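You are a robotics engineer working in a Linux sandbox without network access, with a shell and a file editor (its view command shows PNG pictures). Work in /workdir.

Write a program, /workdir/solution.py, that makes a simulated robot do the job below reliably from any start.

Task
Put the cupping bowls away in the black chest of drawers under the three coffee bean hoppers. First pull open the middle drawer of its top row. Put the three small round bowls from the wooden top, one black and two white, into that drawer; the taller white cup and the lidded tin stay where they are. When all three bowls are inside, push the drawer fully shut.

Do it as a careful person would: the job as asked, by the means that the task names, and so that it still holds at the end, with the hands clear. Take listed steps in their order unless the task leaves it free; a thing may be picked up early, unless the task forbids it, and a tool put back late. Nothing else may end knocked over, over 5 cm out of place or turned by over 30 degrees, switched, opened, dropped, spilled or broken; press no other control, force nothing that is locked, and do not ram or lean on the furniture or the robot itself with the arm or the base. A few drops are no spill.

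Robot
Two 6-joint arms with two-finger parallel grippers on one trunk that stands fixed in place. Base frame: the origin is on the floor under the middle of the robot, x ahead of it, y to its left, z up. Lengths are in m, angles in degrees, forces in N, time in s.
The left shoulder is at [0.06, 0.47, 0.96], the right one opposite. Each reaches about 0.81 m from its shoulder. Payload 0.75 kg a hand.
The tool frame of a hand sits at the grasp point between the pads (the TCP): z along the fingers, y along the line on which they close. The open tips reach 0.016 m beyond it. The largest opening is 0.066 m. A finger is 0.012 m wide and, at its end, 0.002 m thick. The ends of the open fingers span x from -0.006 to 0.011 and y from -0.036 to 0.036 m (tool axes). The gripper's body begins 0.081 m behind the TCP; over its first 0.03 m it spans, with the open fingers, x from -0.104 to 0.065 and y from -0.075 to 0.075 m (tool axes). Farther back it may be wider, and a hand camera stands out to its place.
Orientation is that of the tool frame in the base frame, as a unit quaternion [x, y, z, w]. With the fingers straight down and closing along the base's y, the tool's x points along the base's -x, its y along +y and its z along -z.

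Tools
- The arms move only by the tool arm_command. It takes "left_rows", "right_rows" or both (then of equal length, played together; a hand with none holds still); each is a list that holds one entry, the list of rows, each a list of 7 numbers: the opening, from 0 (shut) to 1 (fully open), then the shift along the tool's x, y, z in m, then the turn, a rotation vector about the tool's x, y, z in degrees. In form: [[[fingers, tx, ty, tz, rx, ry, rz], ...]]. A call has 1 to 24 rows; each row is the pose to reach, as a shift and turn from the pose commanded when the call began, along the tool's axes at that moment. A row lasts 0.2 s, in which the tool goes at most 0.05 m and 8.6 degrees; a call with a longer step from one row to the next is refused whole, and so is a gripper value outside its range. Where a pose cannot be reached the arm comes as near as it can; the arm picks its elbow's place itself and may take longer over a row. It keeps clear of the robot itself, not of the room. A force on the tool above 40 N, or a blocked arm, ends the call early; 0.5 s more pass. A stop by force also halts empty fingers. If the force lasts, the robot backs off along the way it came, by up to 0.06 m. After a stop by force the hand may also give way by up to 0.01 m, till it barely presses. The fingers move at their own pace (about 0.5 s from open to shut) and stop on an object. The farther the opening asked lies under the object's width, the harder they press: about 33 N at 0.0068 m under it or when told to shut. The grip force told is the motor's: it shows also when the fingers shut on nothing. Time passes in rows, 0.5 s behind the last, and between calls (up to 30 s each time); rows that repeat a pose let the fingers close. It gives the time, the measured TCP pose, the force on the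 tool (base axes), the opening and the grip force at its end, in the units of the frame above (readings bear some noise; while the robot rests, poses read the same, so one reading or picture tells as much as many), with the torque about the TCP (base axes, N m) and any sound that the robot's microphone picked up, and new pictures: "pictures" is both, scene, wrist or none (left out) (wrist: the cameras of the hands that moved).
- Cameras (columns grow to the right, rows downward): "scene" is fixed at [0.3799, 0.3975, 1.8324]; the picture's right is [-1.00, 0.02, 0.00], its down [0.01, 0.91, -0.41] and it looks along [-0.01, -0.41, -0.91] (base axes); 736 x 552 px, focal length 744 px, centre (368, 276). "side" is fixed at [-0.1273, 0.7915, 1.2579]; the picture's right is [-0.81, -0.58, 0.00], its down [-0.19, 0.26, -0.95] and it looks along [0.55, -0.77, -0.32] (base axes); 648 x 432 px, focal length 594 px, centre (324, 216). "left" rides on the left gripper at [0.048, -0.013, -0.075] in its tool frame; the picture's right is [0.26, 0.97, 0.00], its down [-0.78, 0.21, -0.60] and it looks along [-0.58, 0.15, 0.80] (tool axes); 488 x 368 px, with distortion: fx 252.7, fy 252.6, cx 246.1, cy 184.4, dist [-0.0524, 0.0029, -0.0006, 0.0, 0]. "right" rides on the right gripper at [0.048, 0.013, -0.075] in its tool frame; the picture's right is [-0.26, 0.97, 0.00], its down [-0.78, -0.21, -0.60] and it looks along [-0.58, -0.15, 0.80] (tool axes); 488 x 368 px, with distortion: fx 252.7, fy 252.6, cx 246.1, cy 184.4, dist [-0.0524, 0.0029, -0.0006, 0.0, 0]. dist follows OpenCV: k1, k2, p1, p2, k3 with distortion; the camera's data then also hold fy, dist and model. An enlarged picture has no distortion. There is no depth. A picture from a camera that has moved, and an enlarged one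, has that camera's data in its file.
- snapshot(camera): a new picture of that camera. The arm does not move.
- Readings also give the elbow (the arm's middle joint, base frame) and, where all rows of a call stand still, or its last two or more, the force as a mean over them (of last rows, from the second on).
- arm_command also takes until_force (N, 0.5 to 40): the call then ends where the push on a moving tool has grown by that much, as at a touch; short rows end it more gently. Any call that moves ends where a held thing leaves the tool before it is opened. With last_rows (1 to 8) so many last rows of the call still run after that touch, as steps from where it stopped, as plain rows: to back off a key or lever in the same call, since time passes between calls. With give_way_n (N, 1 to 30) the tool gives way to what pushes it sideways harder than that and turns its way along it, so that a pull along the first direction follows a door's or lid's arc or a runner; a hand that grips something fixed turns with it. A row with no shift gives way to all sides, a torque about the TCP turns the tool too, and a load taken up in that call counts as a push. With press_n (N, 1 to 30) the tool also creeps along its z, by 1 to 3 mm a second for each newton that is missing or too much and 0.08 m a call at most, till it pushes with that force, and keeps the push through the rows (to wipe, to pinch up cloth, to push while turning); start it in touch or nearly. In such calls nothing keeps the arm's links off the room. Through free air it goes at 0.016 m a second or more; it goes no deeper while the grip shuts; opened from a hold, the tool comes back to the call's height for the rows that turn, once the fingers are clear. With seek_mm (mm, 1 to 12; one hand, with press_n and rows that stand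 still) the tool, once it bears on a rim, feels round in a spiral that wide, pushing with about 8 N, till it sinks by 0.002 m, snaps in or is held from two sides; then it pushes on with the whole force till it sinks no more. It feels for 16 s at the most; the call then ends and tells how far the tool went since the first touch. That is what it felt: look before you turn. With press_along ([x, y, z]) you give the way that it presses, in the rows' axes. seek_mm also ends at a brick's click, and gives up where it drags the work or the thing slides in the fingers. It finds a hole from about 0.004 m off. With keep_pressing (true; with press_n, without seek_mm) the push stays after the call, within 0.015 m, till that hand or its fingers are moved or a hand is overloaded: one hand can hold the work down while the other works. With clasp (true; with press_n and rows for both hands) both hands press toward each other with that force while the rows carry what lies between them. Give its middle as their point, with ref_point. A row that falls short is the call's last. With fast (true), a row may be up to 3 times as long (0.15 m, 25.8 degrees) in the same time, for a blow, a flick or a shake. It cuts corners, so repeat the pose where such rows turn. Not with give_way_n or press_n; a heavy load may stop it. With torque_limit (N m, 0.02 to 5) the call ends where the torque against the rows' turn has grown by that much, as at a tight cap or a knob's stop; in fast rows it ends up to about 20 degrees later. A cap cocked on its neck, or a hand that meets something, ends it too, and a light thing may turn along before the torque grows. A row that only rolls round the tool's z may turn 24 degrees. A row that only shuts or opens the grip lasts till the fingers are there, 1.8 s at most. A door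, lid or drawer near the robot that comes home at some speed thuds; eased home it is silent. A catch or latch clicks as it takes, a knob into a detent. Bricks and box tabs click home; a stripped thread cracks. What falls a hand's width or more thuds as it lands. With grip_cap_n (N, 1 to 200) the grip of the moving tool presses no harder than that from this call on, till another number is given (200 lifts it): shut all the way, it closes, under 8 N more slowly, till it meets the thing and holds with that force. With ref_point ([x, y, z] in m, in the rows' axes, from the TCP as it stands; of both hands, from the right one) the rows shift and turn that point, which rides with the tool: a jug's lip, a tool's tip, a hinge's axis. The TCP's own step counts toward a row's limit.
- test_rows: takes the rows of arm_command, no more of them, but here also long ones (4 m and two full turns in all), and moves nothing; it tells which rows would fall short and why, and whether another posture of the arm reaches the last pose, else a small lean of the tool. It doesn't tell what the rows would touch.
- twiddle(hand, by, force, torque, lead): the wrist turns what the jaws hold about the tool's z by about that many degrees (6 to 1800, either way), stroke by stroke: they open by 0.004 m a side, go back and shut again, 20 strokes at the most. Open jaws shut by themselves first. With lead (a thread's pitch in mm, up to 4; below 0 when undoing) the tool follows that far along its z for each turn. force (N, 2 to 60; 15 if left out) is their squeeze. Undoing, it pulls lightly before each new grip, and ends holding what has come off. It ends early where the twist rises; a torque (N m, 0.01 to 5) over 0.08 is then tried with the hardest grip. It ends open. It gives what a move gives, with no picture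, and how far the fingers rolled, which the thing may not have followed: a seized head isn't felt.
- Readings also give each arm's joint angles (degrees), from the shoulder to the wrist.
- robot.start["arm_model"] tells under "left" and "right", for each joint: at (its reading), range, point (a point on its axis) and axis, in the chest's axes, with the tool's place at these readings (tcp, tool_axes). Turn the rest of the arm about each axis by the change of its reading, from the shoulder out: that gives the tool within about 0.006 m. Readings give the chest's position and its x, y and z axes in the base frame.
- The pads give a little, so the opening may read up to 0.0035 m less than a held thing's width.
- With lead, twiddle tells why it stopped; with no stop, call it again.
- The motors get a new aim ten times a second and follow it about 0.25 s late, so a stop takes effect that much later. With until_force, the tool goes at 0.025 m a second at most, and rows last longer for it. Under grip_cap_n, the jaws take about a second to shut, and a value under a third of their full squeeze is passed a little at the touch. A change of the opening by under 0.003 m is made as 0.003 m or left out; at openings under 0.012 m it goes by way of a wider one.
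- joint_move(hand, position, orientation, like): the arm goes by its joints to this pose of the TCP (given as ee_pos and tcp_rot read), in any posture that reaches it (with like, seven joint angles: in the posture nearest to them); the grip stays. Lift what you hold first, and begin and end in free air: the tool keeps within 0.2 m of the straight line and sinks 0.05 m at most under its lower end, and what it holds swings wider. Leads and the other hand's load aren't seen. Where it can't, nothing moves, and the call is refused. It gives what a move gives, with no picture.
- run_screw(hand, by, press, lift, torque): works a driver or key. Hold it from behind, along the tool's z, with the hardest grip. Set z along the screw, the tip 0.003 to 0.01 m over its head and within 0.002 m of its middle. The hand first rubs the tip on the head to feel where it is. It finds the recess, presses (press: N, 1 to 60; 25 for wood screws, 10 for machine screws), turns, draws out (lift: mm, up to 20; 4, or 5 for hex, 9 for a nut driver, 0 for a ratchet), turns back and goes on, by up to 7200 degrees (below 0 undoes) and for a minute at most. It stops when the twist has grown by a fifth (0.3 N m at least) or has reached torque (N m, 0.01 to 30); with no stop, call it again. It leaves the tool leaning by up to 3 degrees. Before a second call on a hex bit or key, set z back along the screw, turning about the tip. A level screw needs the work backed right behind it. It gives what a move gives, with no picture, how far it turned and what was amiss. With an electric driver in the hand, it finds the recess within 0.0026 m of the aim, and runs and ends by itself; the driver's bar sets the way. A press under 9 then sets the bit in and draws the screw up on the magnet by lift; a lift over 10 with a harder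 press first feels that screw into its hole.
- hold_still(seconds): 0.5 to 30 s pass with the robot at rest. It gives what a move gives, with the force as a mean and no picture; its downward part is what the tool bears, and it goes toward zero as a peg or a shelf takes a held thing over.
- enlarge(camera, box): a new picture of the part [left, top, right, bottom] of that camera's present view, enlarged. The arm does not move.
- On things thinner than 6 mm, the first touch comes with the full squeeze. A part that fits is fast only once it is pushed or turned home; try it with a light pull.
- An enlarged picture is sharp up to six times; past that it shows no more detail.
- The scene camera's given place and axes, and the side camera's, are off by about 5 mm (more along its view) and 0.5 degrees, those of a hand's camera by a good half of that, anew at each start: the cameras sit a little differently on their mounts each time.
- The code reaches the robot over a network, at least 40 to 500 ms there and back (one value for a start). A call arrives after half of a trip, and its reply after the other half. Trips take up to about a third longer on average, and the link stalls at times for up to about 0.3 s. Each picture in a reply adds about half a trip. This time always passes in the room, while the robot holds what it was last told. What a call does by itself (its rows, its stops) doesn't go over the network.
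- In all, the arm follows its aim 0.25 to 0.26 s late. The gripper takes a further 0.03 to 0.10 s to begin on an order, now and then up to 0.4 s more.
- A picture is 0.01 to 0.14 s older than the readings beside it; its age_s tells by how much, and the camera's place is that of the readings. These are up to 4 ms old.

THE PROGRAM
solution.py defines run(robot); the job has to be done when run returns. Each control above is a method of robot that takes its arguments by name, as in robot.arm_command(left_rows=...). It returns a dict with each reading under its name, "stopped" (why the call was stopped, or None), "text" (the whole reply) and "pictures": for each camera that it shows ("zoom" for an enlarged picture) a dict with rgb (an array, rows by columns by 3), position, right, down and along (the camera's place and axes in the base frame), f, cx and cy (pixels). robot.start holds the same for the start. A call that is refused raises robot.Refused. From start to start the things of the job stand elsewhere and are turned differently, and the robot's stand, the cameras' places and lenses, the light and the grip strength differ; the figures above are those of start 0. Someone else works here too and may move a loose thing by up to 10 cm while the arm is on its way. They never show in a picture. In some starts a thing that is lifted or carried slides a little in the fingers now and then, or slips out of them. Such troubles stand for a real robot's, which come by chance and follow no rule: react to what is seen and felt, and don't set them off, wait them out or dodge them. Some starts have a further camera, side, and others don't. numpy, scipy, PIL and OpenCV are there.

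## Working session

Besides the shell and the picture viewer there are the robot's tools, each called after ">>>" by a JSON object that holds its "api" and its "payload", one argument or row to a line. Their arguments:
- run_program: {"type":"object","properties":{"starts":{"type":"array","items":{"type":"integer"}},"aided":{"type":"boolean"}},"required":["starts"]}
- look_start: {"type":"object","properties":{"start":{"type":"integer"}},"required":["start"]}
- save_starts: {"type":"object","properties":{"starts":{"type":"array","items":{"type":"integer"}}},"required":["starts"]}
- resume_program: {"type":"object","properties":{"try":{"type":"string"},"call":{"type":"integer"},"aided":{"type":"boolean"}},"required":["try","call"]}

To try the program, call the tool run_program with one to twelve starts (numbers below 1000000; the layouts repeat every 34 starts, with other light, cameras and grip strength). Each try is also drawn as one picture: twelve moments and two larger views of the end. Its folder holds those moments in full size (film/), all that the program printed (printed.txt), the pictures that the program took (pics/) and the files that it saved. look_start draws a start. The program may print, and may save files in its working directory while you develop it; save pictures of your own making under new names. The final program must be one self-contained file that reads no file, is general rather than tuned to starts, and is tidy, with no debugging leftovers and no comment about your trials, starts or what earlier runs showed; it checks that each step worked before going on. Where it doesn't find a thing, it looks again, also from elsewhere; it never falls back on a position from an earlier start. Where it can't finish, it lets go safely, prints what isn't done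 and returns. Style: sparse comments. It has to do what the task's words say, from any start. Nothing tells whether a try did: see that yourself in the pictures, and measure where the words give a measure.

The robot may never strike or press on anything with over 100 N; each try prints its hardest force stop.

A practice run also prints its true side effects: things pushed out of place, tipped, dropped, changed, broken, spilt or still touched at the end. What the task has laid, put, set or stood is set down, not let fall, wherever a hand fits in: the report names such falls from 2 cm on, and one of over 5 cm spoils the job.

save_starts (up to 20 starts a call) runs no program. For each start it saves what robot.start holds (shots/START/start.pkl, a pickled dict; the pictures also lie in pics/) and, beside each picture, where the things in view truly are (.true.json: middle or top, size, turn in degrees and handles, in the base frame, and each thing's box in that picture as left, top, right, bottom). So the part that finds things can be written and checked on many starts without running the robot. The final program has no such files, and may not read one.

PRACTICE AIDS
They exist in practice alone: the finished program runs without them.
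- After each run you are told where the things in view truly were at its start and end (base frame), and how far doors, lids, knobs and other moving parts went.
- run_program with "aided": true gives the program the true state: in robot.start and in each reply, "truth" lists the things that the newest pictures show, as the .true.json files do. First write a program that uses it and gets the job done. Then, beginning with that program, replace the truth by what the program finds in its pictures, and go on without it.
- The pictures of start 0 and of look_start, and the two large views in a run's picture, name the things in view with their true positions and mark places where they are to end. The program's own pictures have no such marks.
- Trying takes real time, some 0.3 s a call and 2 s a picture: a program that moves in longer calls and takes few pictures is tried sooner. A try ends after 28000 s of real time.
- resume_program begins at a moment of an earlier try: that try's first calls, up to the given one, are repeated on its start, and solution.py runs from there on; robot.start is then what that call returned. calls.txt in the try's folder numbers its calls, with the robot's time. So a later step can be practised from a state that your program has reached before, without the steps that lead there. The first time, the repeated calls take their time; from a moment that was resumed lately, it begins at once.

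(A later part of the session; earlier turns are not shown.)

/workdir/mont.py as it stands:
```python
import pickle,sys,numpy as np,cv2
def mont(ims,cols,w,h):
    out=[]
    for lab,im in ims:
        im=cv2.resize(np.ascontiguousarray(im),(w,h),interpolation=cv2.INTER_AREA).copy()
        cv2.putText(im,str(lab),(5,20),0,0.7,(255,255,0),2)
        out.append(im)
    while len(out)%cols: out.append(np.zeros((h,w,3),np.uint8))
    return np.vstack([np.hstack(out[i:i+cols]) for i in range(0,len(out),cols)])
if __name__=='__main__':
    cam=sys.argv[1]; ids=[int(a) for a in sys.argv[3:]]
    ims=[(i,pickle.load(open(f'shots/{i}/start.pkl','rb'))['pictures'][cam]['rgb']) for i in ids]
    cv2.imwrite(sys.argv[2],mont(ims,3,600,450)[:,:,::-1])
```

View /workdir/view/m1.png

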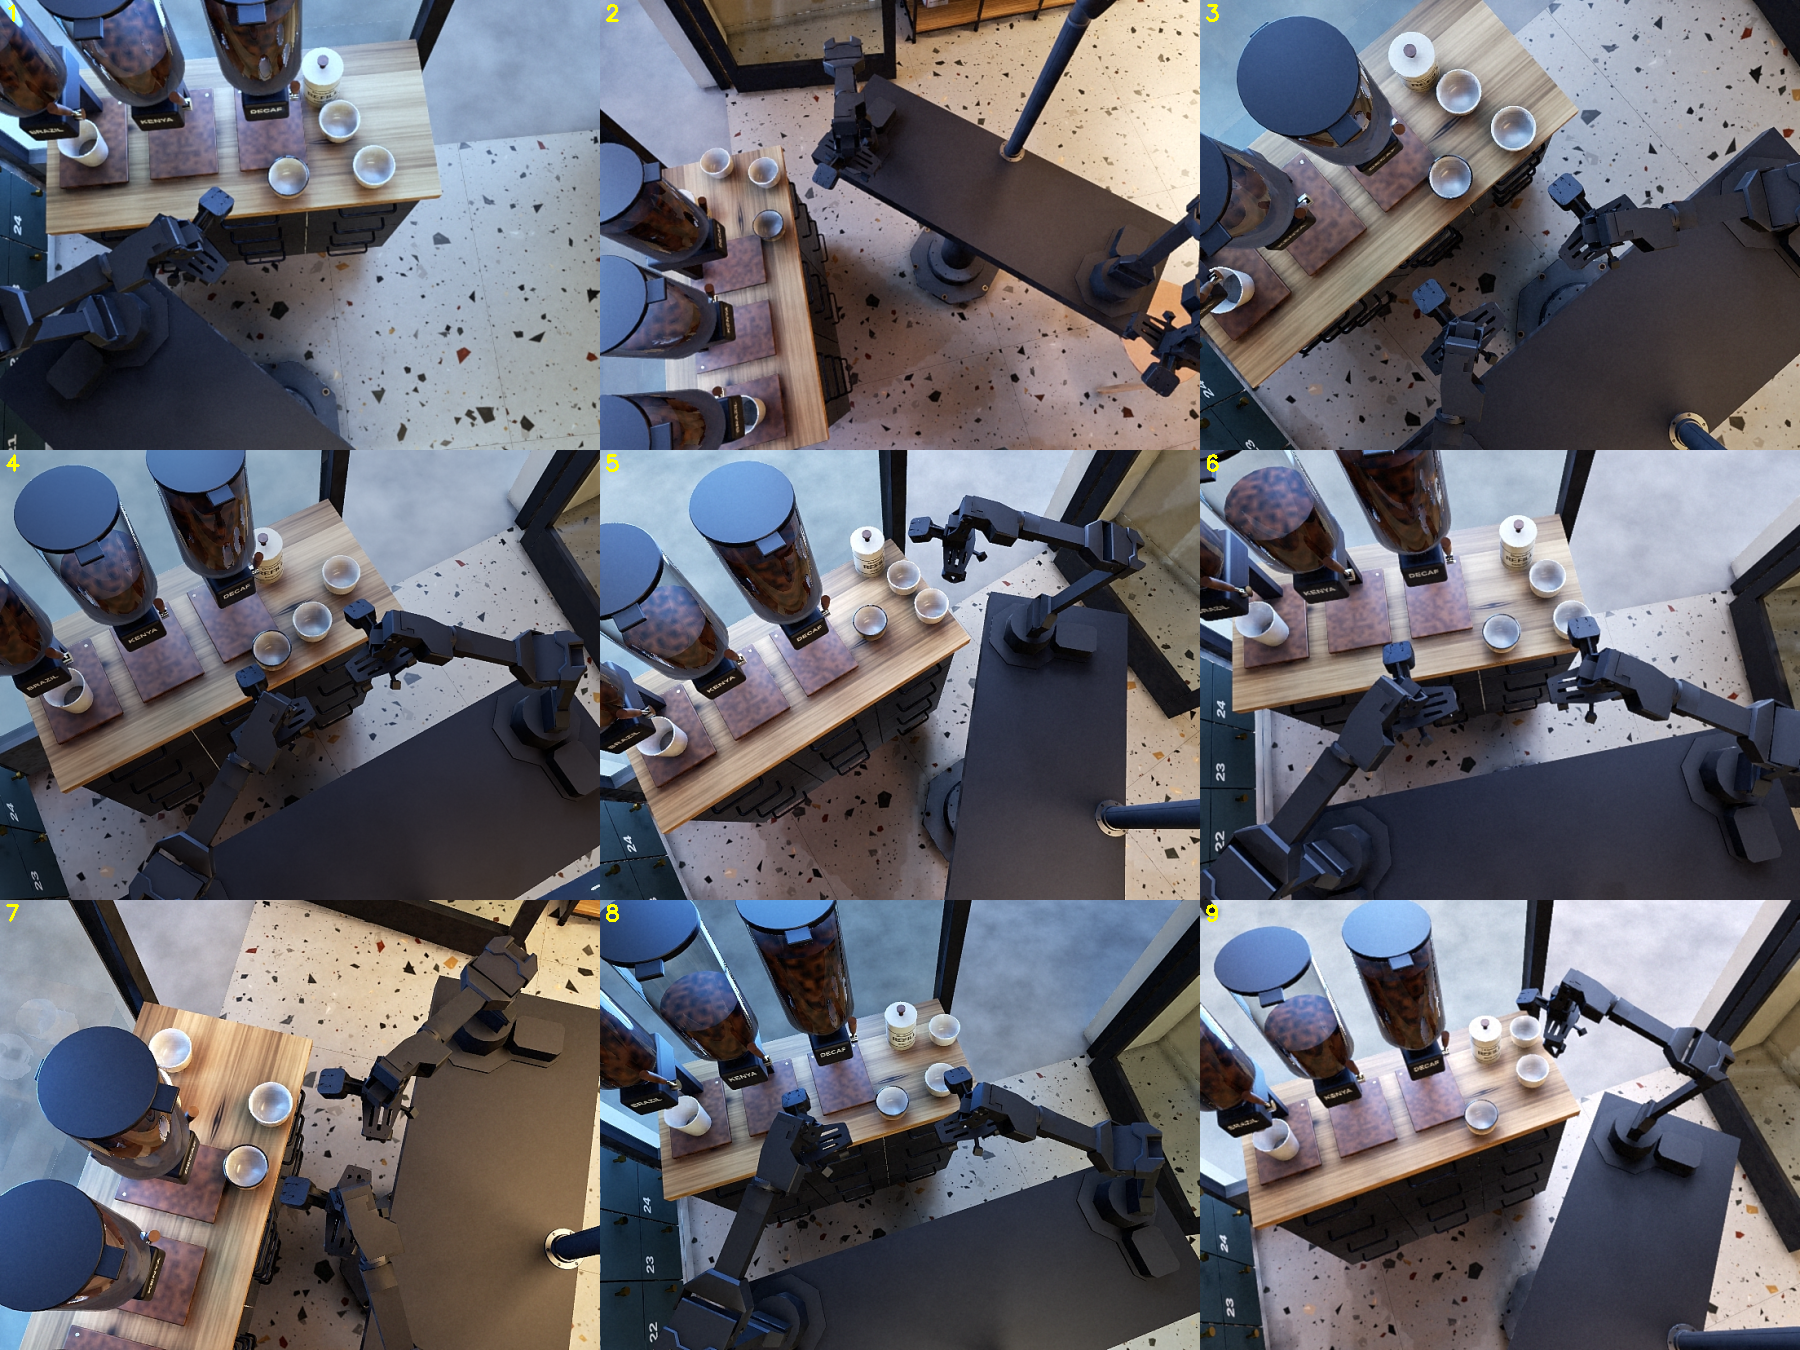

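View /workdir/view/m2.png

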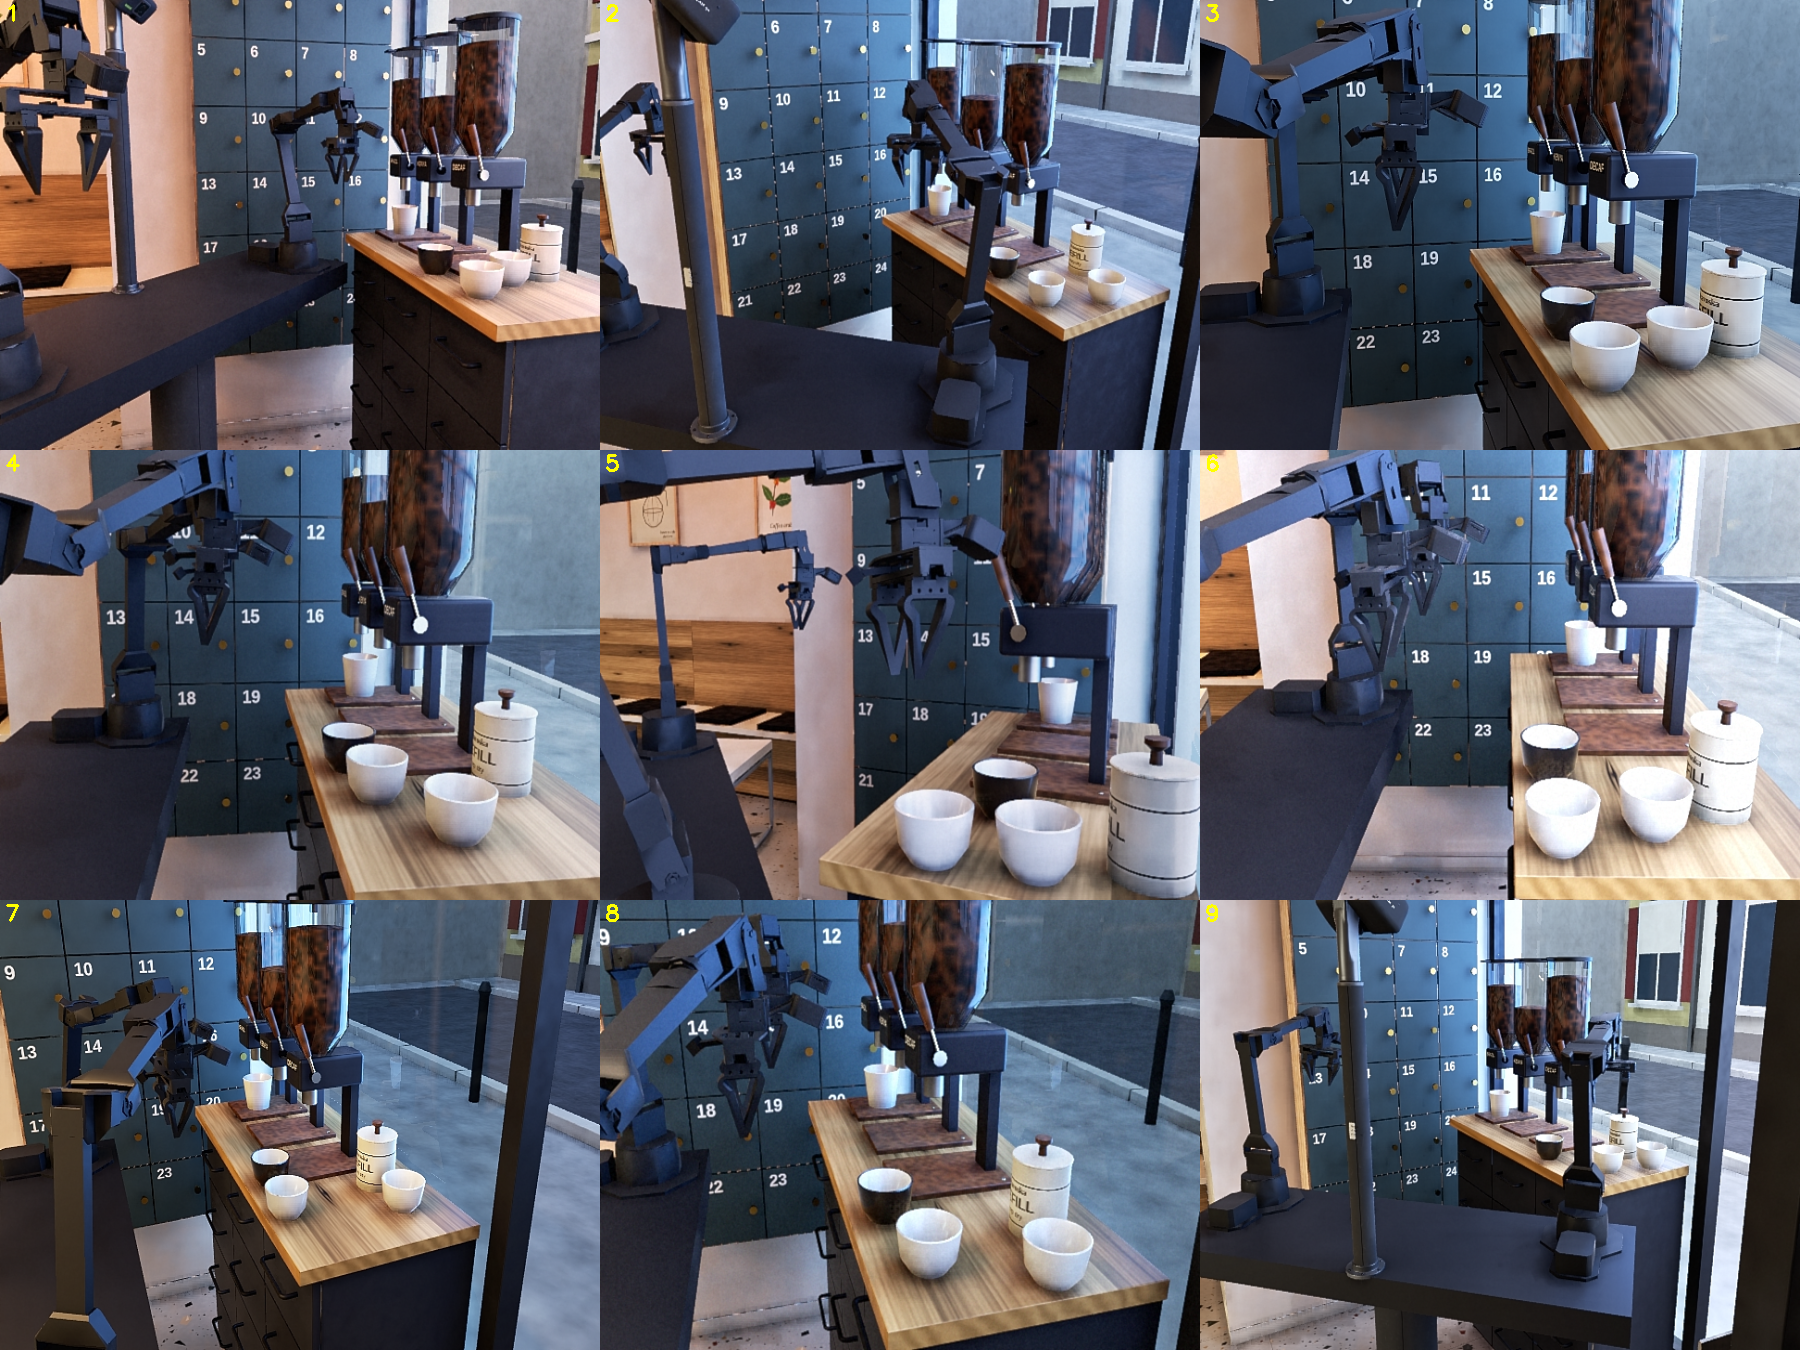

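```bash
cd /workdir; cat > dev.py <<'E'
import pickle,json,glob,os,numpy as np,cv2
def load(i):
    s=pickle.load(open(f'shots/{i}/start.pkl','rb'))
    th={}
    for f in glob.glob(f'shots/{i}/pics/*.true.json'):
        for t in json.load(open(f))['things']:
            th[(t['name'],tuple(t['centre']))]=t
    d=[t for t in th.values() if 'spare lid' in t['name']][0]
    b=[t for t in th.values() if 'bowl' in t['name']]
    a=-np.array(d['axis']); yaw=np.arctan2(a[1],a[0])
    return s,np.array(d['handles'][0]),yaw,[np.array(x['centre']) for x in b],list(th.values())
def Rz(a): return np.array([[np.cos(a),-np.sin(a),0],[np.sin(a),np.cos(a),0],[0,0,1]])
def proj(p,P):
    P=np.asarray(P,float)-p['position']
    z=P@np.asarray(p['along']); x=P@np.asarray(p['right'])/z; y=P@np.asarray(p['down'])/z
    if 'dist' in p:
        k1,k2,p1,p2,k3=p['dist']; r=x*x+y*y; g=1+k1*r+k2*r*r+k3*r**3
        x,y=x*g+2*p1*x*y+p2*(r+2*x*x),y*g+p1*(r+2*y*y)+2*p2*x*y
    uv=np.stack([p['f']*x+p['cx'],p.get('fy',p['f'])*y+p['cy']],-1)
    uv[z<0.01]=-1e4
    return uv
def rect(p,h,yaw,z,u=(-0.3,0.5),v=(-0.6,0.6),res=0.002):
    U,V=np.meshgrid(np.arange(u[1],u[0],-res),np.arange(v[1],v[0],-res),indexing='ij')
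    P=np.stack([U,V,U*0],-1)@Rz(yaw).T+[h[0],h[1],z]
    uv=proj(p,P).astype(np.float32)-0.5
    return cv2.remap(p['rgb'],uv[...,0],uv[...,1],cv2.INTER_LINEAR)
E
python3 - <<'E'
from dev import *
from mont import mont
for i in range(34):
    s,h,yaw,b,th=load(i)
    R=Rz(yaw)
    f=lambda p:np.round((np.array(p)-h)@R,3)[:2].tolist()
    print(i,round(np.degrees(yaw)),h[:2],[f(x) for x in b],'Lsh',f([.06,.47,0]),'Rsh',f([.06,-.47,0]))
ims=[]
for i in [1,3,4,5,6,9]:
    s,h,yaw,b,th=load(i)
    ims.append((i,rect(s['pictures']['scene'],h,yaw,0.9,res=0.00125)))
cv2.imwrite('view/r.png',mont(ims,2,960,640)[:,:,::-1])
E
```

```text
0 0 [0.435 0.235] [[0.045, -0.305], [0.065, -0.169], [0.19, -0.299]] Lsh [-0.375, 0.235] Rsh [-0.375, -0.705]
1 45 [0.424 0.403] [[0.071, -0.301], [0.065, -0.106], [0.19, -0.235]] Lsh [-0.21, 0.305] Rsh [-0.875, -0.36]
2 -45 [ 0.544 -0.354] [[0.056, -0.339], [0.065, -0.157], [0.202, -0.409]] Lsh [-0.925, 0.24] Rsh [-0.26, -0.424]
3 0 [0.485 0.185] [[0.057, -0.316], [0.065, -0.15], [0.19, -0.28]] Lsh [-0.425, 0.285] Rsh [-0.425, -0.655]
4 0 [0.435 0.135] [[0.085, -0.228], [0.065, -0.108], [0.165, -0.354]] Lsh [-0.375, 0.335] Rsh [-0.375, -0.605]
5 -45 [ 0.544 -0.071] [[0.13, -0.409], [0.18, -0.241], [0.248, -0.397]] Lsh [-0.725, 0.04] Rsh [-0.06, -0.624]
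6 0 [0.435 0.235] [[0.063, -0.4], [0.061, -0.221], [0.189, -0.366]] Lsh [-0.375, 0.235] Rsh [-0.375, -0.705]
7 0 [0.435 0.135] [[0.051, -0.267], [0.065, -0.121], [0.297, -0.337]] Lsh [-0.375, 0.335] Rsh [-0.375, -0.605]
8 0 [0.435 0.235] [[0.092, -0.346], [0.065, -0.191], [0.254, -0.416]] Lsh [-0.375, 0.235] Rsh [-0.375, -0.705]
9 -45 [ 0.544 -0.141] [[0.153, -0.368], [0.066, -0.177], [0.296, -0.406]] Lsh [-0.774, 0.09] Rsh [-0.11, -0.575]
10 -45 [ 0.544 -0.142] [[0.085, -0.255], [0.065, -0.134], [0.19, -0.264]] Lsh [-0.775, 0.091] Rsh [-0.11, -0.574]
11 -45 [ 0.474 -0.283] [[0.062, -0.303], [0.064, -0.131], [0.215, -0.379]] Lsh [-0.825, 0.24] Rsh [-0.161, -0.425]
12 -45 [ 0.403 -0.424] [[0.057, -0.404], [0.074, -0.279], [0.19, -0.421]] Lsh [-0.875, 0.39] Rsh [-0.21, -0.275]
13 -45 [ 0.615 -0.283] [[0.074, -0.403], [0.163, -0.286], [0.19, -0.41]] Lsh [-0.925, 0.14] Rsh [-0.26, -0.525]
14 -45 [ 0.544 -0.071] [[0.091, -0.414], [0.128, -0.248], [0.228, -0.385]] Lsh [-0.725, 0.04] Rsh [-0.06, -0.624]
15 -45 [ 0.544 -0.212] [[0.047, -0.412], [0.156, -0.258], [0.177, -0.382]] Lsh [-0.824, 0.14] Rsh [-0.16, -0.525]
16 -45 [ 0.544 -0.283] [[0.05, -0.384], [0.132, -0.258], [0.229, -0.385]] Lsh [-0.875, 0.19] Rsh [-0.21, -0.474]
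17 -45 [ 0.544 -0.212] [[0.071, -0.226], [0.065, -0.099], [0.215, -0.327]] Lsh [-0.824, 0.14] Rsh [-0.16, -0.525]
18 -45 [ 0.474 -0.354] [[0.078, -0.348], [0.064, -0.192], [0.19, -0.322]] Lsh [-0.875, 0.29] Rsh [-0.211, -0.375]
19 -45 [ 0.544 -0.071] [[0.156, -0.257], [0.065, -0.139], [0.117, -0.376]] Lsh [-0.725, 0.04] Rsh [-0.06, -0.624]
20 -45 [ 0.544 -0.283] [[0.057, -0.256], [0.065, -0.102], [0.19, -0.231]] Lsh [-0.875, 0.19] Rsh [-0.21, -0.474]
21 -45 [ 0.544 -0.212] [[0.07, -0.36], [0.065, -0.126], [0.191, -0.256]] Lsh [-0.824, 0.14] Rsh [-0.16, -0.525]
22 -45 [ 0.403 -0.424] [[0.12, -0.395], [0.062, -0.267], [0.247, -0.395]] Lsh [-0.875, 0.39] Rsh [-0.21, -0.275]
23 -45 [ 0.544 -0.283] [[0.064, -0.255], [0.066, -0.127], [0.182, -0.322]] Lsh [-0.875, 0.19] Rsh [-0.21, -0.474]
24 0 [0.435 0.135] [[0.071, -0.361], [0.065, -0.12], [0.268, -0.358]] Lsh [-0.375, 0.335] Rsh [-0.375, -0.605]
25 -45 [ 0.544 -0.212] [[0.109, -0.338], [0.066, -0.19], [0.257, -0.403]] Lsh [-0.824, 0.14] Rsh [-0.16, -0.525]
26 -45 [ 0.474 -0.495] [[0.067, -0.388], [0.112, -0.236], [0.19, -0.422]] Lsh [-0.975, 0.39] Rsh [-0.31, -0.275]
27 0 [0.485 0.285] [[0.085, -0.225], [0.065, -0.105], [0.168, -0.351]] Lsh [-0.425, 0.185] Rsh [-0.425, -0.755]
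28 -45 [ 0.544 -0.212] [[0.1, -0.412], [0.088, -0.27], [0.235, -0.385]] Lsh [-0.824, 0.14] Rsh [-0.16, -0.525]
29 0 [0.535 0.335] [[0.085, -0.293], [0.065, -0.173], [0.125, -0.409]] Lsh [-0.475, 0.135] Rsh [-0.475, -0.805]
30 -45 [ 0.544 -0.071] [[0.066, -0.331], [0.065, -0.181], [0.19, -0.312]] Lsh [-0.725, 0.04] Rsh [-0.06, -0.624]
31 -45 [ 0.544 -0.212] [[0.069, -0.28], [0.066, -0.138], [0.19, -0.268]] Lsh [-0.824, 0.14] Rsh [-0.16, -0.525]
32 -45 [ 0.544 -0.283] [[0.071, -0.401], [0.065, -0.215], [0.19, -0.344]] Lsh [-0.875, 0.19] Rsh [-0.21, -0.474]
33 0 [0.485 0.285] [[0.061, -0.385], [0.065, -0.142], [0.104, -0.258]] Lsh [-0.425, 0.185] Rsh [-0.425, -0.755]
```

View /workdir/view/r.png

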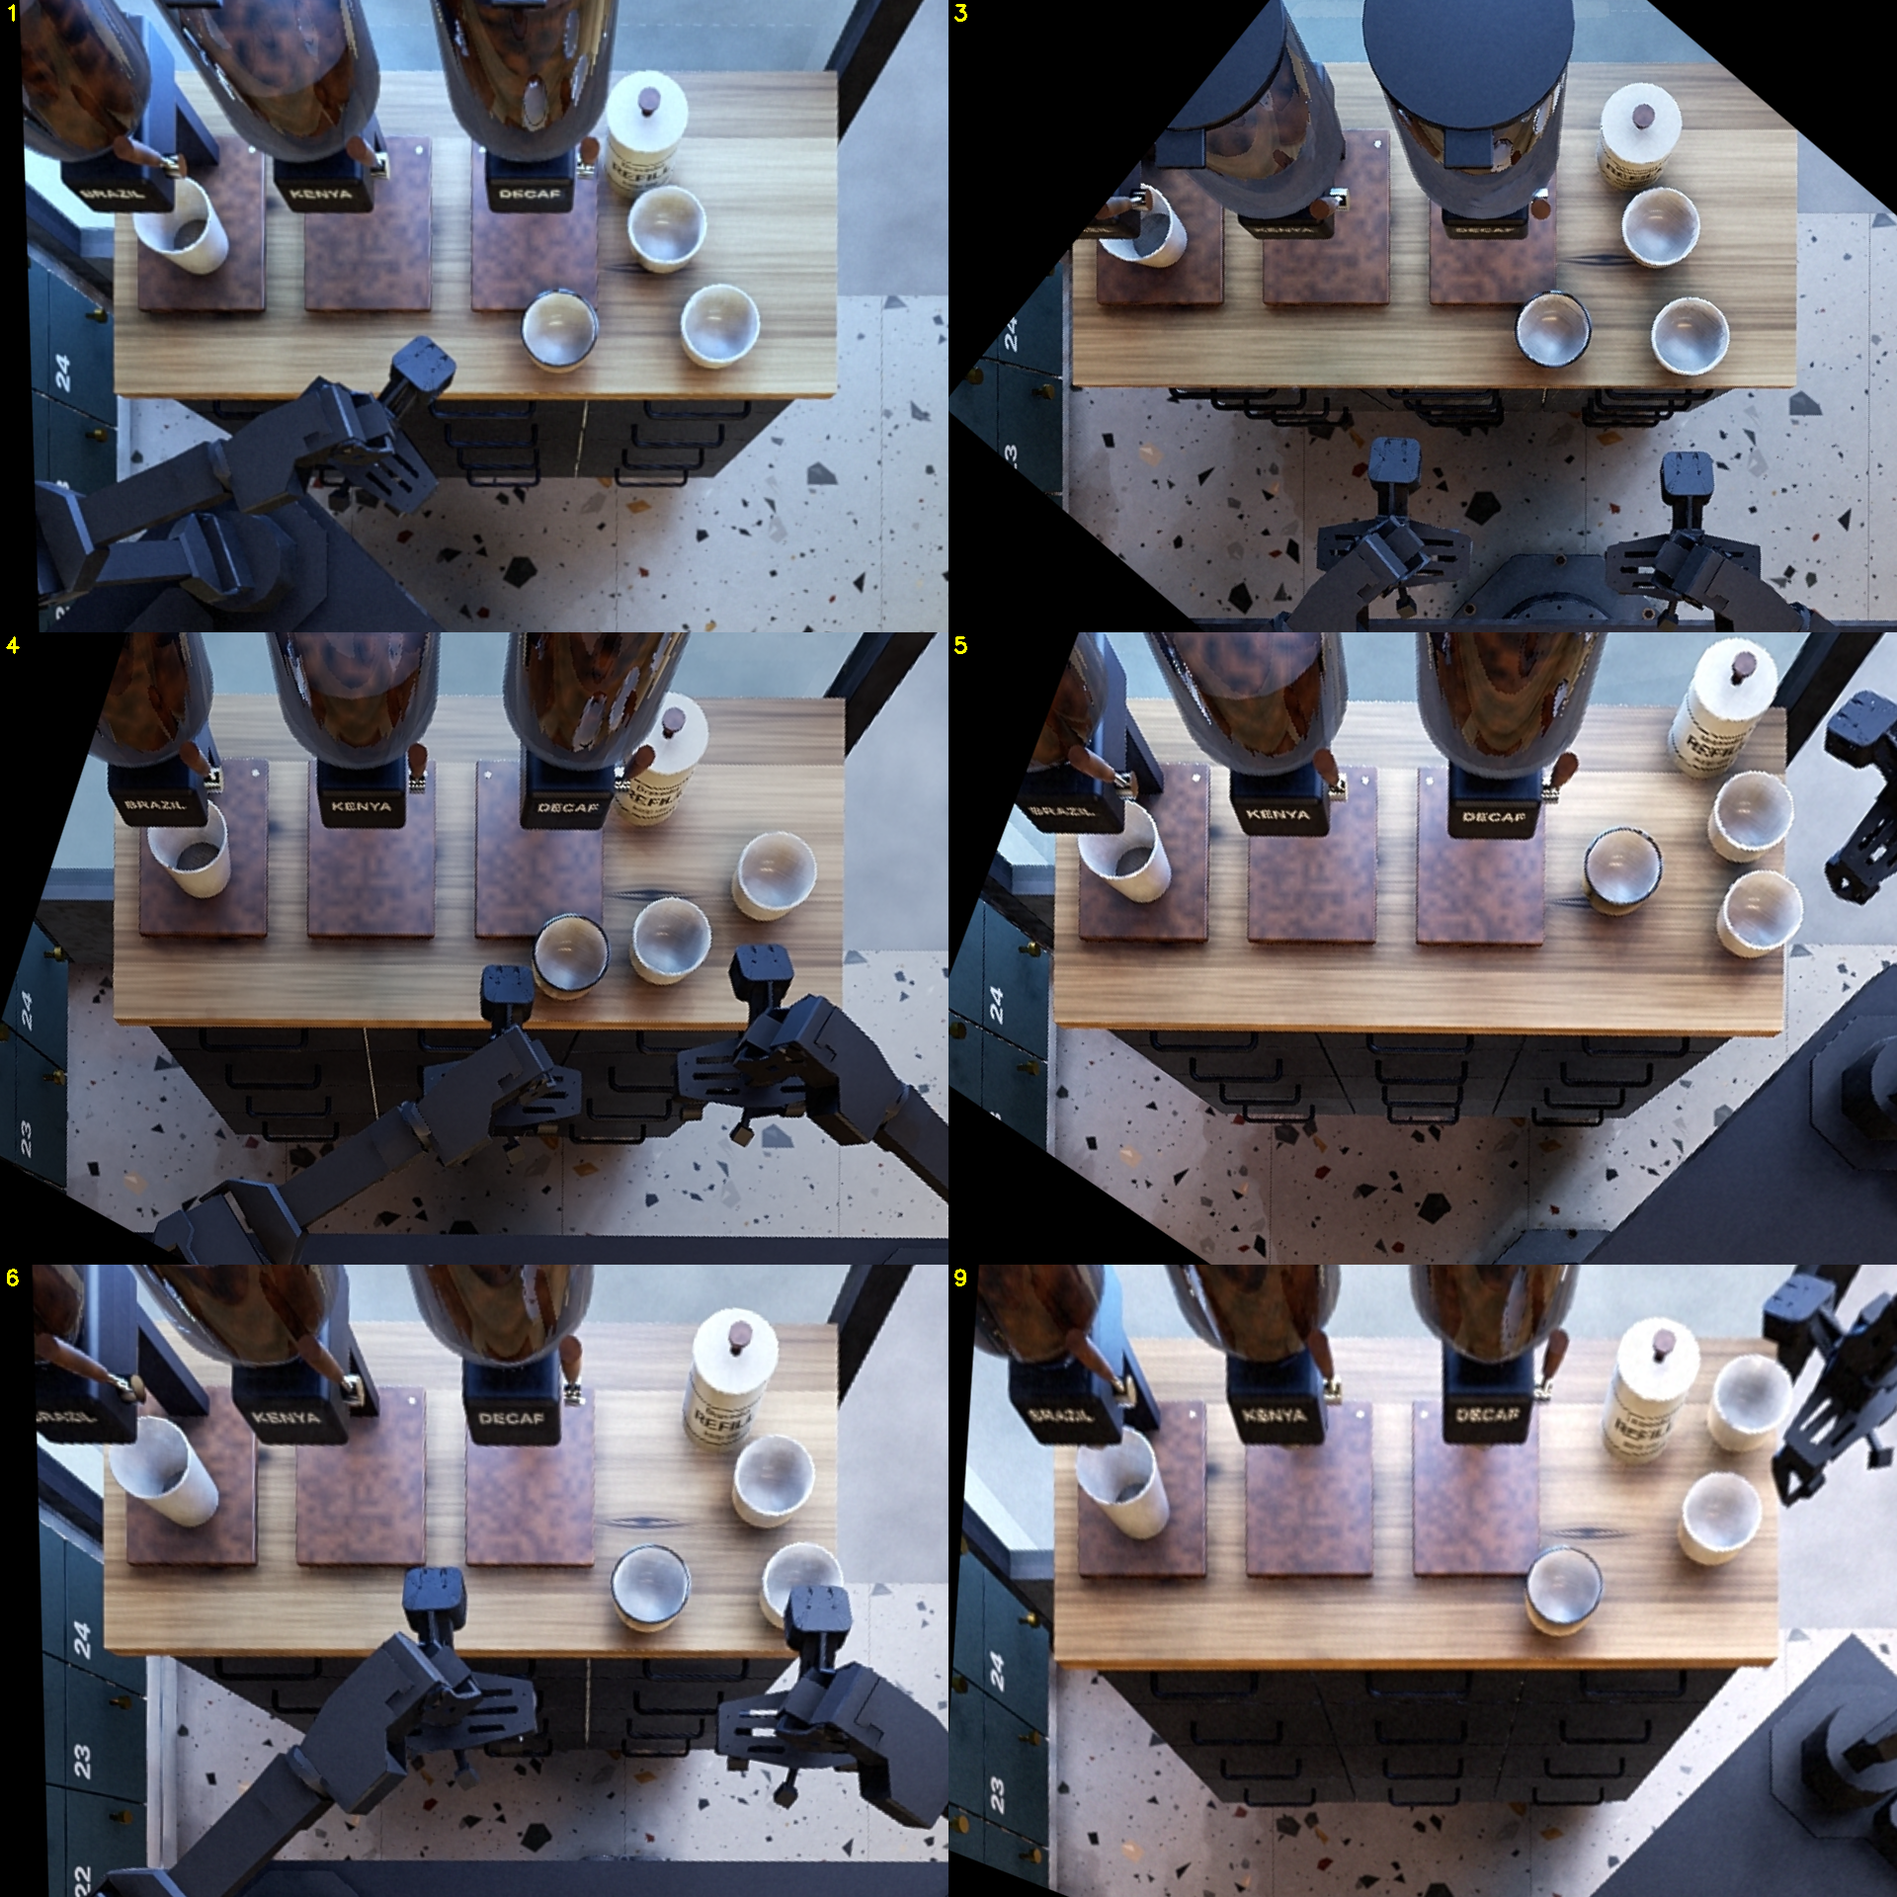

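```bash
cd /workdir; cat > base.py <<'E'
import numpy as np, cv2
from scipy.spatial.transform import Rotation as Rot
rad=np.radians
def Rz(a): return Rot.from_rotvec([0,0,a]).as_matrix()
def Ry(a): return Rot.from_rotvec([0,a,0]).as_matrix()
def Rx(a): return Rot.from_rotvec([a,0,0]).as_matrix()
L1=np.hypot(.3,.06); OFF=np.arctan2(.06,.3); L2=.3; L3=.2
SH={'left':np.array([.06,.47,.96]),'right':np.array([.06,-.47,.96])}
def fk(hand,j):
    s=-1 if hand=='left' else 1
    j=rad(j); R=Rz(s*j[0])
    e=SH[hand]+R@Ry(j[1]+OFF)@[0,0,L1]
    R=R@Ry(j[1]+j[3]); w=e+R@[0,0,L2]
    R=R@Rz(s*j[4])@Ry(j[5])@Rz(s*j[6])
    return w+R@[0,0,L3],R,e,w
class Arm:
    def __init__(s,robot,hand):
        s.robot=robot;s.hand=hand;s.read(robot.start);s.cp=s.p.copy();s.cR=s.R.copy();s.g=1.0
    def read(s,r):
        h=s.hand;s.r=r
        s.p=np.array(r[h+'_ee_pos']);s.R=Rot.from_quat(r[h+'_tcp_rot']).as_matrix();s.j=np.array(r[h+'_joint angles']);s.f=np.array(r[h+'_force']);s.w=r[h+'_width']
    def go(s,p=None,R=None,g=None,step=.03,astep=7,hold=0,verbose=False,**kw):
        p=s.cp if p is None else np.array(p,float);R=s.cR if R is None else R
        if g is not None:s.g=g
        rv=Rot.from_matrix(s.cR.T@R).as_rotvec()
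        n=int(max(1,np.ceil(np.linalg.norm(p-s.cp)/step),np.ceil(np.degrees(np.linalg.norm(rv))/astep)))
        path=[(s.cp+(p-s.cp)*k/n,s.cR@Rot.from_rotvec(rv*k/n).as_matrix()) for k in range(1,n+1)]
        path+=[path[-1]]*hold
        while path:
            ch,path=path[:24],path[24:]
            rows=[[s.g,*map(float,s.cR.T@(a-s.cp)),*map(float,Rot.from_matrix(s.cR.T@b).as_rotvec(degrees=True))] for a,b in ch]
            k=dict(kw); 
            if path: k.pop('pictures',None)
            r=s.robot.arm_command(**{s.hand+'_rows':[rows]},**k)
            s.read(r);s.cp,s.cR=ch[-1]
            print('go',s.hand,'t',r['t'],'cmd',s.cp.round(4),'err',((s.p-s.cp)*1e3).round(1),Rot.from_matrix(s.R@s.cR.T).as_rotvec(degrees=True).round(1),'F',s.f,'w',s.w,'j',s.j,r['stopped'])
            if verbose or r['stopped']:print(r['text'],[k for k in r])
            if r['stopped']:
                s.cp=s.p.copy();s.cR=s.R.copy();break
        return r
E
python3 - <<'E'
from base import *
from dev import load
for i in range(0,34,6):
    s=load(i)[0]
    for h in SH:
        p,R,e,w=fk(h,s[h+'_joint angles'])
        print(((p-s[h+'_ee_pos'])*1e3).round(1),Rot.from_matrix(R.T@Rot.from_quat(s[h+'_tcp_rot']).as_matrix()).as_rotvec(degrees=True).round(2),((e-s[h+'_elbow'])*1e3).round(1))
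E
cat base.py > solution.py; cat >> solution.py <<'E'
def run(robot):
    d=[t for t in robot.start['truth'] if 'spare lid' in t['name']][0] if isinstance(robot.start['truth'],list) else None
    print(robot.start['truth'])
    h=np.array(d['handles'][0]);a=-np.array(d['axis']);C=Rz(np.arctan2(a[1],a[0]))
    A=Arm(robot,'right')
    def tool(a,b):
        a,b=rad(a),rad(b)
        y=np.array([np.cos(a),0,np.sin(a)]);z=np.cos(b)*np.array([np.sin(a),0,-np.cos(a)])+np.sin(b)*np.array([0,1,0])
        y=-y
        return C@np.stack([np.cross(y,z),y,z],1)
    R=tool(60,15)
    A.go(h+C@[-.15,0,.25],tool(20,0),g=.7,verbose=True,pictures='both')
    A.go(h+C@[-.15,0,.1],R,pictures='both')
    A.go(h-R[:,2]*.07,R,pictures='both')
    A.go(h-R[:,2]*.03,R,pictures='both')
    r=robot.enlarge(camera='side',box=[0,0,324,216]);print(r['text'],{k:v for k,v in r['pictures']['zoom'].items() if k!='rgb'})
    print(robot.hold_still(seconds=1)['text'])
    print(robot.test_rows(right_rows=[[[1,0,0,.6,0,0,0]]]))
E
```

```text
[ 0.  -0.6 -0.2] [-0.   -0.05 -0.09] [ 0.2 -0.5 -0.1]
[ 0.   0.2 -0.3] [0.02 0.   0.04] [ 0.1  0.6 -0.2]
[ 0.3 -0.7  0. ] [-0.2   0.02 -0.1 ] [ 0.4 -0.7 -0.3]
[0.4 0.3 0.2] [-0.01 -0.04 -0.09] [-0.3  0.5  0.3]
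[0.3 0.1 0.2] [ 0.   -0.04 -0.03] [0.6 0.1 0.1]
[ 0.1 -0.  -0.1] [-0.16 -0.08  0.07] [ 0.5 -0.1 -0.3]
[ 0.3  0.2 -0. ] [-0.01 -0.03 -0.1 ] [ 0.6 -0.1  0.1]
[0.4 0.3 0.2] [ 0.07 -0.04 -0.03] [ 0.2 -0.5  0. ]
[ 0.4 -0.2 -0.4] [ 0.03 -0.11  0.06] [ 0.8 -0.3 -0.4]
[ 0.2  0.5 -0.6] [-0.13 -0.06  0.11] [ 0.6 -0.1 -0.2]
[-0.  -0.1 -0. ] [-0.   -0.04  0.01] [ 0.6  0.  -0. ]
[ 0.3  0.2 -0.3] [-0.01 -0.14 -0.01] [0.9 0.7 0.1]
```

>>> {"api": "run_program", "payload": {
  "starts": [2],
  "aided": true
}}

```text
start 2: the program ran to its end; ended at 10 s after 7 calls; force stops 0; side effects: none; picture: runs/003_start2/film.png
truly, at the start (base frame, m): top spare lid drawer middle [0.642, -0.451, 0.754], slid to 0.0 (shut 0.0, open 0.218); cupping bowl middle [0.344, -0.633, 0.93], turned 25.0 degrees; cupping bowl middle [0.479, -0.511, 0.93], turned 45.0 degrees; cupping bowl middle [0.397, -0.786, 0.93], turned 165.0 degrees; decaf bean bin lever middle [0.565, -0.559, 1.166], turned to -0.0 degrees (shut 0.0, open 50.0); locker door nine middle [0.724, 0.439, 1.208], turned to 0.0 degrees (shut 0.0, open 95.0); kenya bean bin lever middle [0.713, -0.411, 1.166], turned to -0.0 degrees (shut 0.0, open 50.0)
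truly, at the end (base frame, m): top spare lid drawer middle [0.642, -0.451, 0.754], slid to 0.0 (shut 0.0, open 0.218); cupping bowl middle [0.344, -0.633, 0.93], turned 25.0 degrees; cupping bowl middle [0.479, -0.511, 0.93], turned 45.0 degrees; cupping bowl middle [0.397, -0.786, 0.93], turned 165.0 degrees; second spare lid drawer middle [0.642, -0.451, 0.562], slid to 0.0 (shut 0.0, open 0.218); top sachet drawer middle [0.43, -0.663, 0.754], slid to 0.0 (shut 0.0, open 0.218); top napkin drawer middle [0.854, -0.239, 0.754], slid to 0.0 (shut 0.0, open 0.218); second sachet drawer middle [0.43, -0.663, 0.562], slid to 0.0 (shut 0.0, open 0.218); kenya bean bin lever middle [0.713, -0.411, 1.166], turned to -0.0 degrees (shut 0.0, open 50.0); locker door nine middle [0.724, 0.439, 1.208], turned to 0.0 degrees (shut 0.0, open 95.0); second napkin drawer middle [0.854, -0.239, 0.562], slid to 0.0 (shut 0.0, open 0.218); decaf bean bin lever middle [0.565, -0.559, 1.166], turned to -0.0 degrees (shut 0.0, open 50.0); refill tin middle [0.571, -0.744, 0.955], turned -135.0 degrees; bean cup middle [0.919, -0.241, 0.955], turned 45.0 degrees
truly, parts that move: top spare lid drawer slides from 0 (shut) to 218 (open) mm: 0 at the start, 0 to 0 on the way, 0 at the end; decaf bean bin lever turns from 0 (shut) to 50 (open) degrees: -0 at the start, -0 to -0 on the way, -0 at the end; locker door nine turns from 0 (shut) to 95 (open) degrees: 0 at the start, 0 to 0 on the way, 0 at the end; kenya bean bin lever turns from 0 (shut) to 50 (open) degrees: -0 at the start, -0 to -0 on the way, -0 at the end; brazil bean bin lever turns from 0 (shut) to 50 (open) degrees: -0 at the start, -0 to -0 on the way, -0 at the end; top napkin drawer slides from 0 (shut) to 218 (open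) mm: 0 at the start, 0 to 0 on the way, 0 at the end; second spare lid drawer slides from 0 (shut) to 218 (open) mm: 0 at the start, 0 to 0 on the way, 0 at the end; top sachet drawer slides from 0 (shut) to 218 (open) mm: 0 at the start, 0 to 0 on the way, 0 at the end
re lid drawer', 'centre': [0.642, -0.451, 0.754], 'handles': [[0.544, -0.354, 0.789]], 'moves': 'slides', 'axis': [-0.71, 0.71, 0.0], 'now': 0.0, 'shut_open': [0.0, 0.218]}, {'name': 'cupping bowl', 'centre': [0.344, -0.633, 0.93], 'size': [0.094, 0.089, 0.06], 'yaw': 25.0, 'tilt': 0, 'foot_top_z': [0.9, 0.96]}, {'name': 'cupping bowl', 'centre': [0.479, -0.511, 0.93], 'size': [0.094, 0.089, 0.06], 'yaw': 45.0, 'tilt': 0, 'foot_top_z': [0.9, 0.96]}, {'name': 'cupping bowl', 'centre': [0.397, -0.786, 0.93], 'size': [0.094, 0.089, 0.06], 'yaw': 165.0, 'tilt': 0, 'foot_top_z': [0.9, 0.96]}, {'name': 'second spare lid drawer', 'centre': [0.642, -0.451, 0.562], 'handles': [[0.544, -0.354, 0.596]], 'moves': 'slides', 'axis': [-0.71, 0.71, 0.0], 'now': 0.0, 'shut_open': [0.0, 0.218]}, {'name': 'top sachet drawer', 'centre': [0.43, -0.663, 0.754], 'handles': [[0.332, -0.566, 0.789]], 'moves': 'slides', 'axis': [-0.71, 0.71, 0.0], 'now': 0.0, 'shut_open': [0.0, 0.218]}, {'name': 'top napkin drawer', 'centre': [0.854, -0.239, 0.754], 'handles': [[0.757, -0.142, 0.789]], 'moves': 'slides', 'axis': [-0.71, 0.71, 0.0], 'now': 0.0, 'shut_open': [0.0, 0.218]}, {'name': 'second sachet drawer', 'centre': [0.43, -0.663, 0.562], 'handles': [[0.332, -0.566, 0.596]], 'moves': 'slides', 'axis': [-0.71, 0.71, 0.0], 'now': 0.0, 'shut_open': [0.0, 0.218]}, {'name': 'kenya bean bin lever', 'centre': [0.713, -0.411, 1.166], 'handles': [[0.703, -0.4, 1.208]], 'moves': 'turns', 'axis': [-0.71, -0.71, 0.0], 'pivot': [0.724, -0.422, 1.125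], 'now': -0.0, 'shut_open': [0.0, 50.0]}, {'name': 'locker door nine', 'centre': [0.724, 0.439, 1.208], 'handles': [[0.748, 0.373, 1.208]], 'moves': 'turns', 'axis': [0.0, 0.0, -1.0], 'pivot': [0.651, 0.506, 1.095], 'now': 0.0, 'shut_open': [0.0, 95.0]}, {'name': 'second napkin drawer', 'centre': [0.854, -0.239, 0.562], 'handles': [[0.757, -0.142, 0.596]], 'moves': 'slides', 'axis': [-0.71, 0.71, 0.0], 'now': 0.0, 'shut_open': [0.0, 0.218]}, {'name': 'decaf bean bin lever', 'centre': [0.565, -0.559, 1.166], 'handles': [[0.554, -0.549, 1.208]], 'moves': 'turns', 'axis': [-0.71, -0.71, 0.0], 'pivot': [0.575, -0.57, 1.125], 'now': -0.0, 'shut_open': [0.0, 50.0]}, {'name': 'refill tin', 'centre': [0.571, -0.744, 0.955], 'size': [0.09, 0.09, 0.11], 'yaw': -135.0, 'tilt': 0, 'foot_top_z': [0.9, 1.01]}, {'name': 'bean cup', 'centre': [0.919, -0.241, 0.955], 'size': [0.092, 0.088, 0.085], 'yaw': 45.0, 'tilt': 0, 'foot_top_z': [0.912, 0.997]}], 'pictures': {}}
```

```bash
cd /workdir; ls -R runs/003_start2; cut -c1-900 runs/003_start2/printed.txt; cat runs/003_start2/calls.txt | cut -c1-300
```

```text
runs/003_start2:
calls.txt
film
film.png
pics
printed.txt
solution.py

runs/003_start2/film:
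00_0s.png
01_0s.png
02_2s.png
03_2s.png
04_4s.png
05_4s.png
06_6s.png
07_6s.png
08_7s.png
09_7s.png
10_10s.png
11_10s.png

runs/003_start2/pics:
000_left.json
000_left.png
000_right.json
000_right.png
000_scene.json
000_scene.png
000_side.json
000_side.png
001_right.json
001_right.png
001_scene.json
001_scene.png
002_right.json
002_right.png
002_scene.json
002_scene.png
003_right.json
003_right.png
003_scene.json
003_scene.png
004_right.json
004_right.png
004_scene.json
004_scene.png
005_zoom.json
005_zoom.png
[{'name': 'top spare lid drawer', 'centre': [0.642, -0.451, 0.754], 'handles': [[0.544, -0.354, 0.789]], 'moves': 'slides', 'axis': [-0.71, 0.71, 0.0], 'now': 0.0, 'shut_open': [0.0, 0.218]}, {'name': 'cupping bowl', 'centre': [0.344, -0.633, 0.93], 'size': [0.094, 0.089, 0.06], 'yaw': 25.0, 'tilt': 0, 'foot_top_z': [0.9, 0.96]}, {'name': 'cupping bowl', 'centre': [0.479, -0.511, 0.93], 'size': [0.094, 0.089, 0.06], 'yaw': 45.0, 'tilt': 0, 'foot_top_z': [0.9, 0.96]}, {'name': 'cupping bowl', 'centre': [0.397, -0.786, 0.93], 'size': [0.094, 0.089, 0.06], 'yaw': 165.0, 'tilt': 0, 'foot_top_z': [0.9, 0.96]}, {'name': 'decaf bean bin lever', 'centre': [0.565, -0.559, 1.166], 'handles': [[0.554, -0.549, 1.208]], 'moves': 'turns', 'axis': [-0.71, -0.71, 0.0], 'pivot': [0.575, -0.57, 1.125], 'now': -0.0, 'shut_open': [0.0, 50.0]}, {'name': 'locker door nine', 'centre': [0.724, 0.439, 1.208], 'h
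go right t 2.2 cmd [ 0.4379 -0.2479  1.039 ] err [-1.9 -1.7  2.1] [ 0.2  0.  -0.6] F [-4.2 -3.6  0.5] w 0.0461 j [ 39.3  12.7   0.   79.2 -19.7  86.3  -4.2] None
t: 2.2
left_ee_pos: [0.2999, 0.4705, 1.1583]
left_tcp_rot: [0.001, 1.0, 0.0, -0.003]
left_force: [1.0, -0.8, 0.3]
left_ft_torque: [0.06, -0.04, 0.02]
left_width: 0.0661
left_grasp_force: 0.0
left_joint angles: [-0.1, -19.4, 0.0, 90.8, 0.0, 108.9, -0.2]
left_elbow: [0.017, 0.4701, 1.2631]
right_ee_pos: [0.436, -0.2496, 1.0411]
right_tcp_rot: [-0.372, 0.912, -0.159, 0.066]
right_force: [-4.2, -3.6, 0.5]
right_ft_torque: [-0.1, 0.27, -0.13]
right_width: 0.0461
right_grasp_force: 0.0
right_joint angles: [39.3, 12.7, 0.0, 79.2, -19.7, 86.3, -4.2]
right_elbow: [0.156, -0.3911, 1.239]
right joints allow a turn about the tool's z of: [180.0, -170.0]
chest position: [0.0001, 0.0, 0.96]
chest axes: [[1.0, 0.0, 0.0], [0.0, 1.0, 0.0], [0.0, 0.0, 1.0]] ['stopped', 'text', 't', 'left_ee_pos', 'left_tcp_rot', 'left_force', 'left_ft_torque', 'left_width', 'left_grasp_force', 'left_joint angles', 'left_elbow', 'right_ee_pos', 'right_tcp_rot', 'right_force', 'right_ft_torque', 'right_width', 'right_grasp_force', 'right_joint angles', 'right_elbow', "right joints allow a turn about the tool's z of", 'chest position', 'chest axes', 'truth', 'pictures']
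go right t 4.5 cmd [ 0.4379 -0.2479  0.889 ] err [1.7 1.1 4.7] [ 0.8  0.1 -0.4] F [ 2.7 -0.2  4.3] w 0.0461 j [ 53.5  23.7   0.  113.4 -74.5  63.5  50.4] None
go right t 6.2 cmd [ 0.4898 -0.3254  0.8228] err [1.4 2.7 5.3] [ 0.4 -0.4 -0.1] F [0.6 3.1 5.7] w 0.0461 j [ 39.7  31.8   0.  118.3 -93.9  54.3  64.6] None
go right t 7.4 cmd [ 0.5208 -0.3417  0.8035] err [-1.8 -0.3  2.5] [-0.2 -0.   0.1] F [-8.6 -4.8  6.2] w 0.0461 j [ 34.6  36.5   0.  114.9 -99.1  51.9  65.6] None
2.00 times; it has an f, cx and cy of its own {'position': array([-0.9951, -0.5978,  1.5191]), 'right': array([ 0.2556, -0.9668,  0.    ]), 'down': array([-0.3106, -0.0821, -0.947 ]), 'along': array([ 0.9155,  0.242 , -0.3213]), 'f': 1157.2, 'cx': 648.0, 'cy': 432.0, 'age_s': 0.085}
t: 9.6
left_ee_pos: [0.2999, 0.4704, 1.1583]
left_tcp_rot: [0.001, 1.0, 0.0, -0.003]
left_force: [0.5, 0.2, 0.0]
left_mean force: [0.48, 0.06, 0.42]
left_ft_torque: [0.06, 0.02, -0.03]
left_width: 0.0661
left_grasp_force: 0.0
left_joint angles: [-0.1, -19.4, 0.0, 90.9, 0.0, 108.9, -0.2]
left_elbow: [0.017, 0.4701, 1.2631]
right_ee_pos: [0.5202, -0.3421, 0.8052]
right_tcp_rot: [-0.39, 0.768, -0.416, 0.294]
right_force: [-8.3, -2.4, 7.2]
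right_mean force: [-8.62, -4.15, 6.93]
right_ft_torque: [-0.17, -0.14, -0.25]
right_width: 0.0461
right_grasp_force: 0.0
right_joint angles: [34.5, 36.6, 0.0, 114.7, -99.2, 51.8, 65.6]
right_elbow: [0.247, -0.3421, 1.1651]
chest position: [0.0001, 0.0, 0.96]
chest axes: [[1.0, 0.0, 0.0], [0.0, 1.0, 0.0], [0.0, 0.0, 1.0]]
{'stopped': None, 'text': 'right hand would fall short: row 1 (row 1: joint 2 at its end (1 is at the shoulder); short by 0.359 m and 0.0 degrees; no clear posture reaches the last pose from here)', 'right hand would fall short': 'row 1 (row 1: joint 2 at its end (1 is at the shoulder); short by 0.359 m and 0.0 degrees; no clear posture reaches the last pose from here)', 'truth': [{'name': 'top spare lid drawer', 'centre': [0.642, -0.451, 0.754], 'handles': [[0.544, -0.354, 0.789]], 'moves': 'slides', 'axis': [-0.71, 0.71, 0.0], 'now': 0.0, 'shut_open': [0.0, 0.218]}, {'name': 'cupping bowl', 'centre': [0.344, -0.633, 0.93], 'size': [0.094, 0.089, 0.06], 'yaw': 25.0, 'tilt': 0, 'foot_top_z': [0.9, 0.96]}, {'name': 'cupping bowl', 'centre': [0.479, -0.511, 0.93], 'size': [0.094, 0.089, 0.06], 'yaw': 45.0, 'tilt': 0, 'foot_top_z': [0.9, 0.96]}, {'name': 'cupping bowl', 'centre': [0.397, -0
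1 2.2 s arm_command
2 4.5 s arm_command
3 6.2 s arm_command
4 7.4 s arm_command
5 7.8 s enlarge
6 9.6 s hold_still
7 9.8 s test_rows
```

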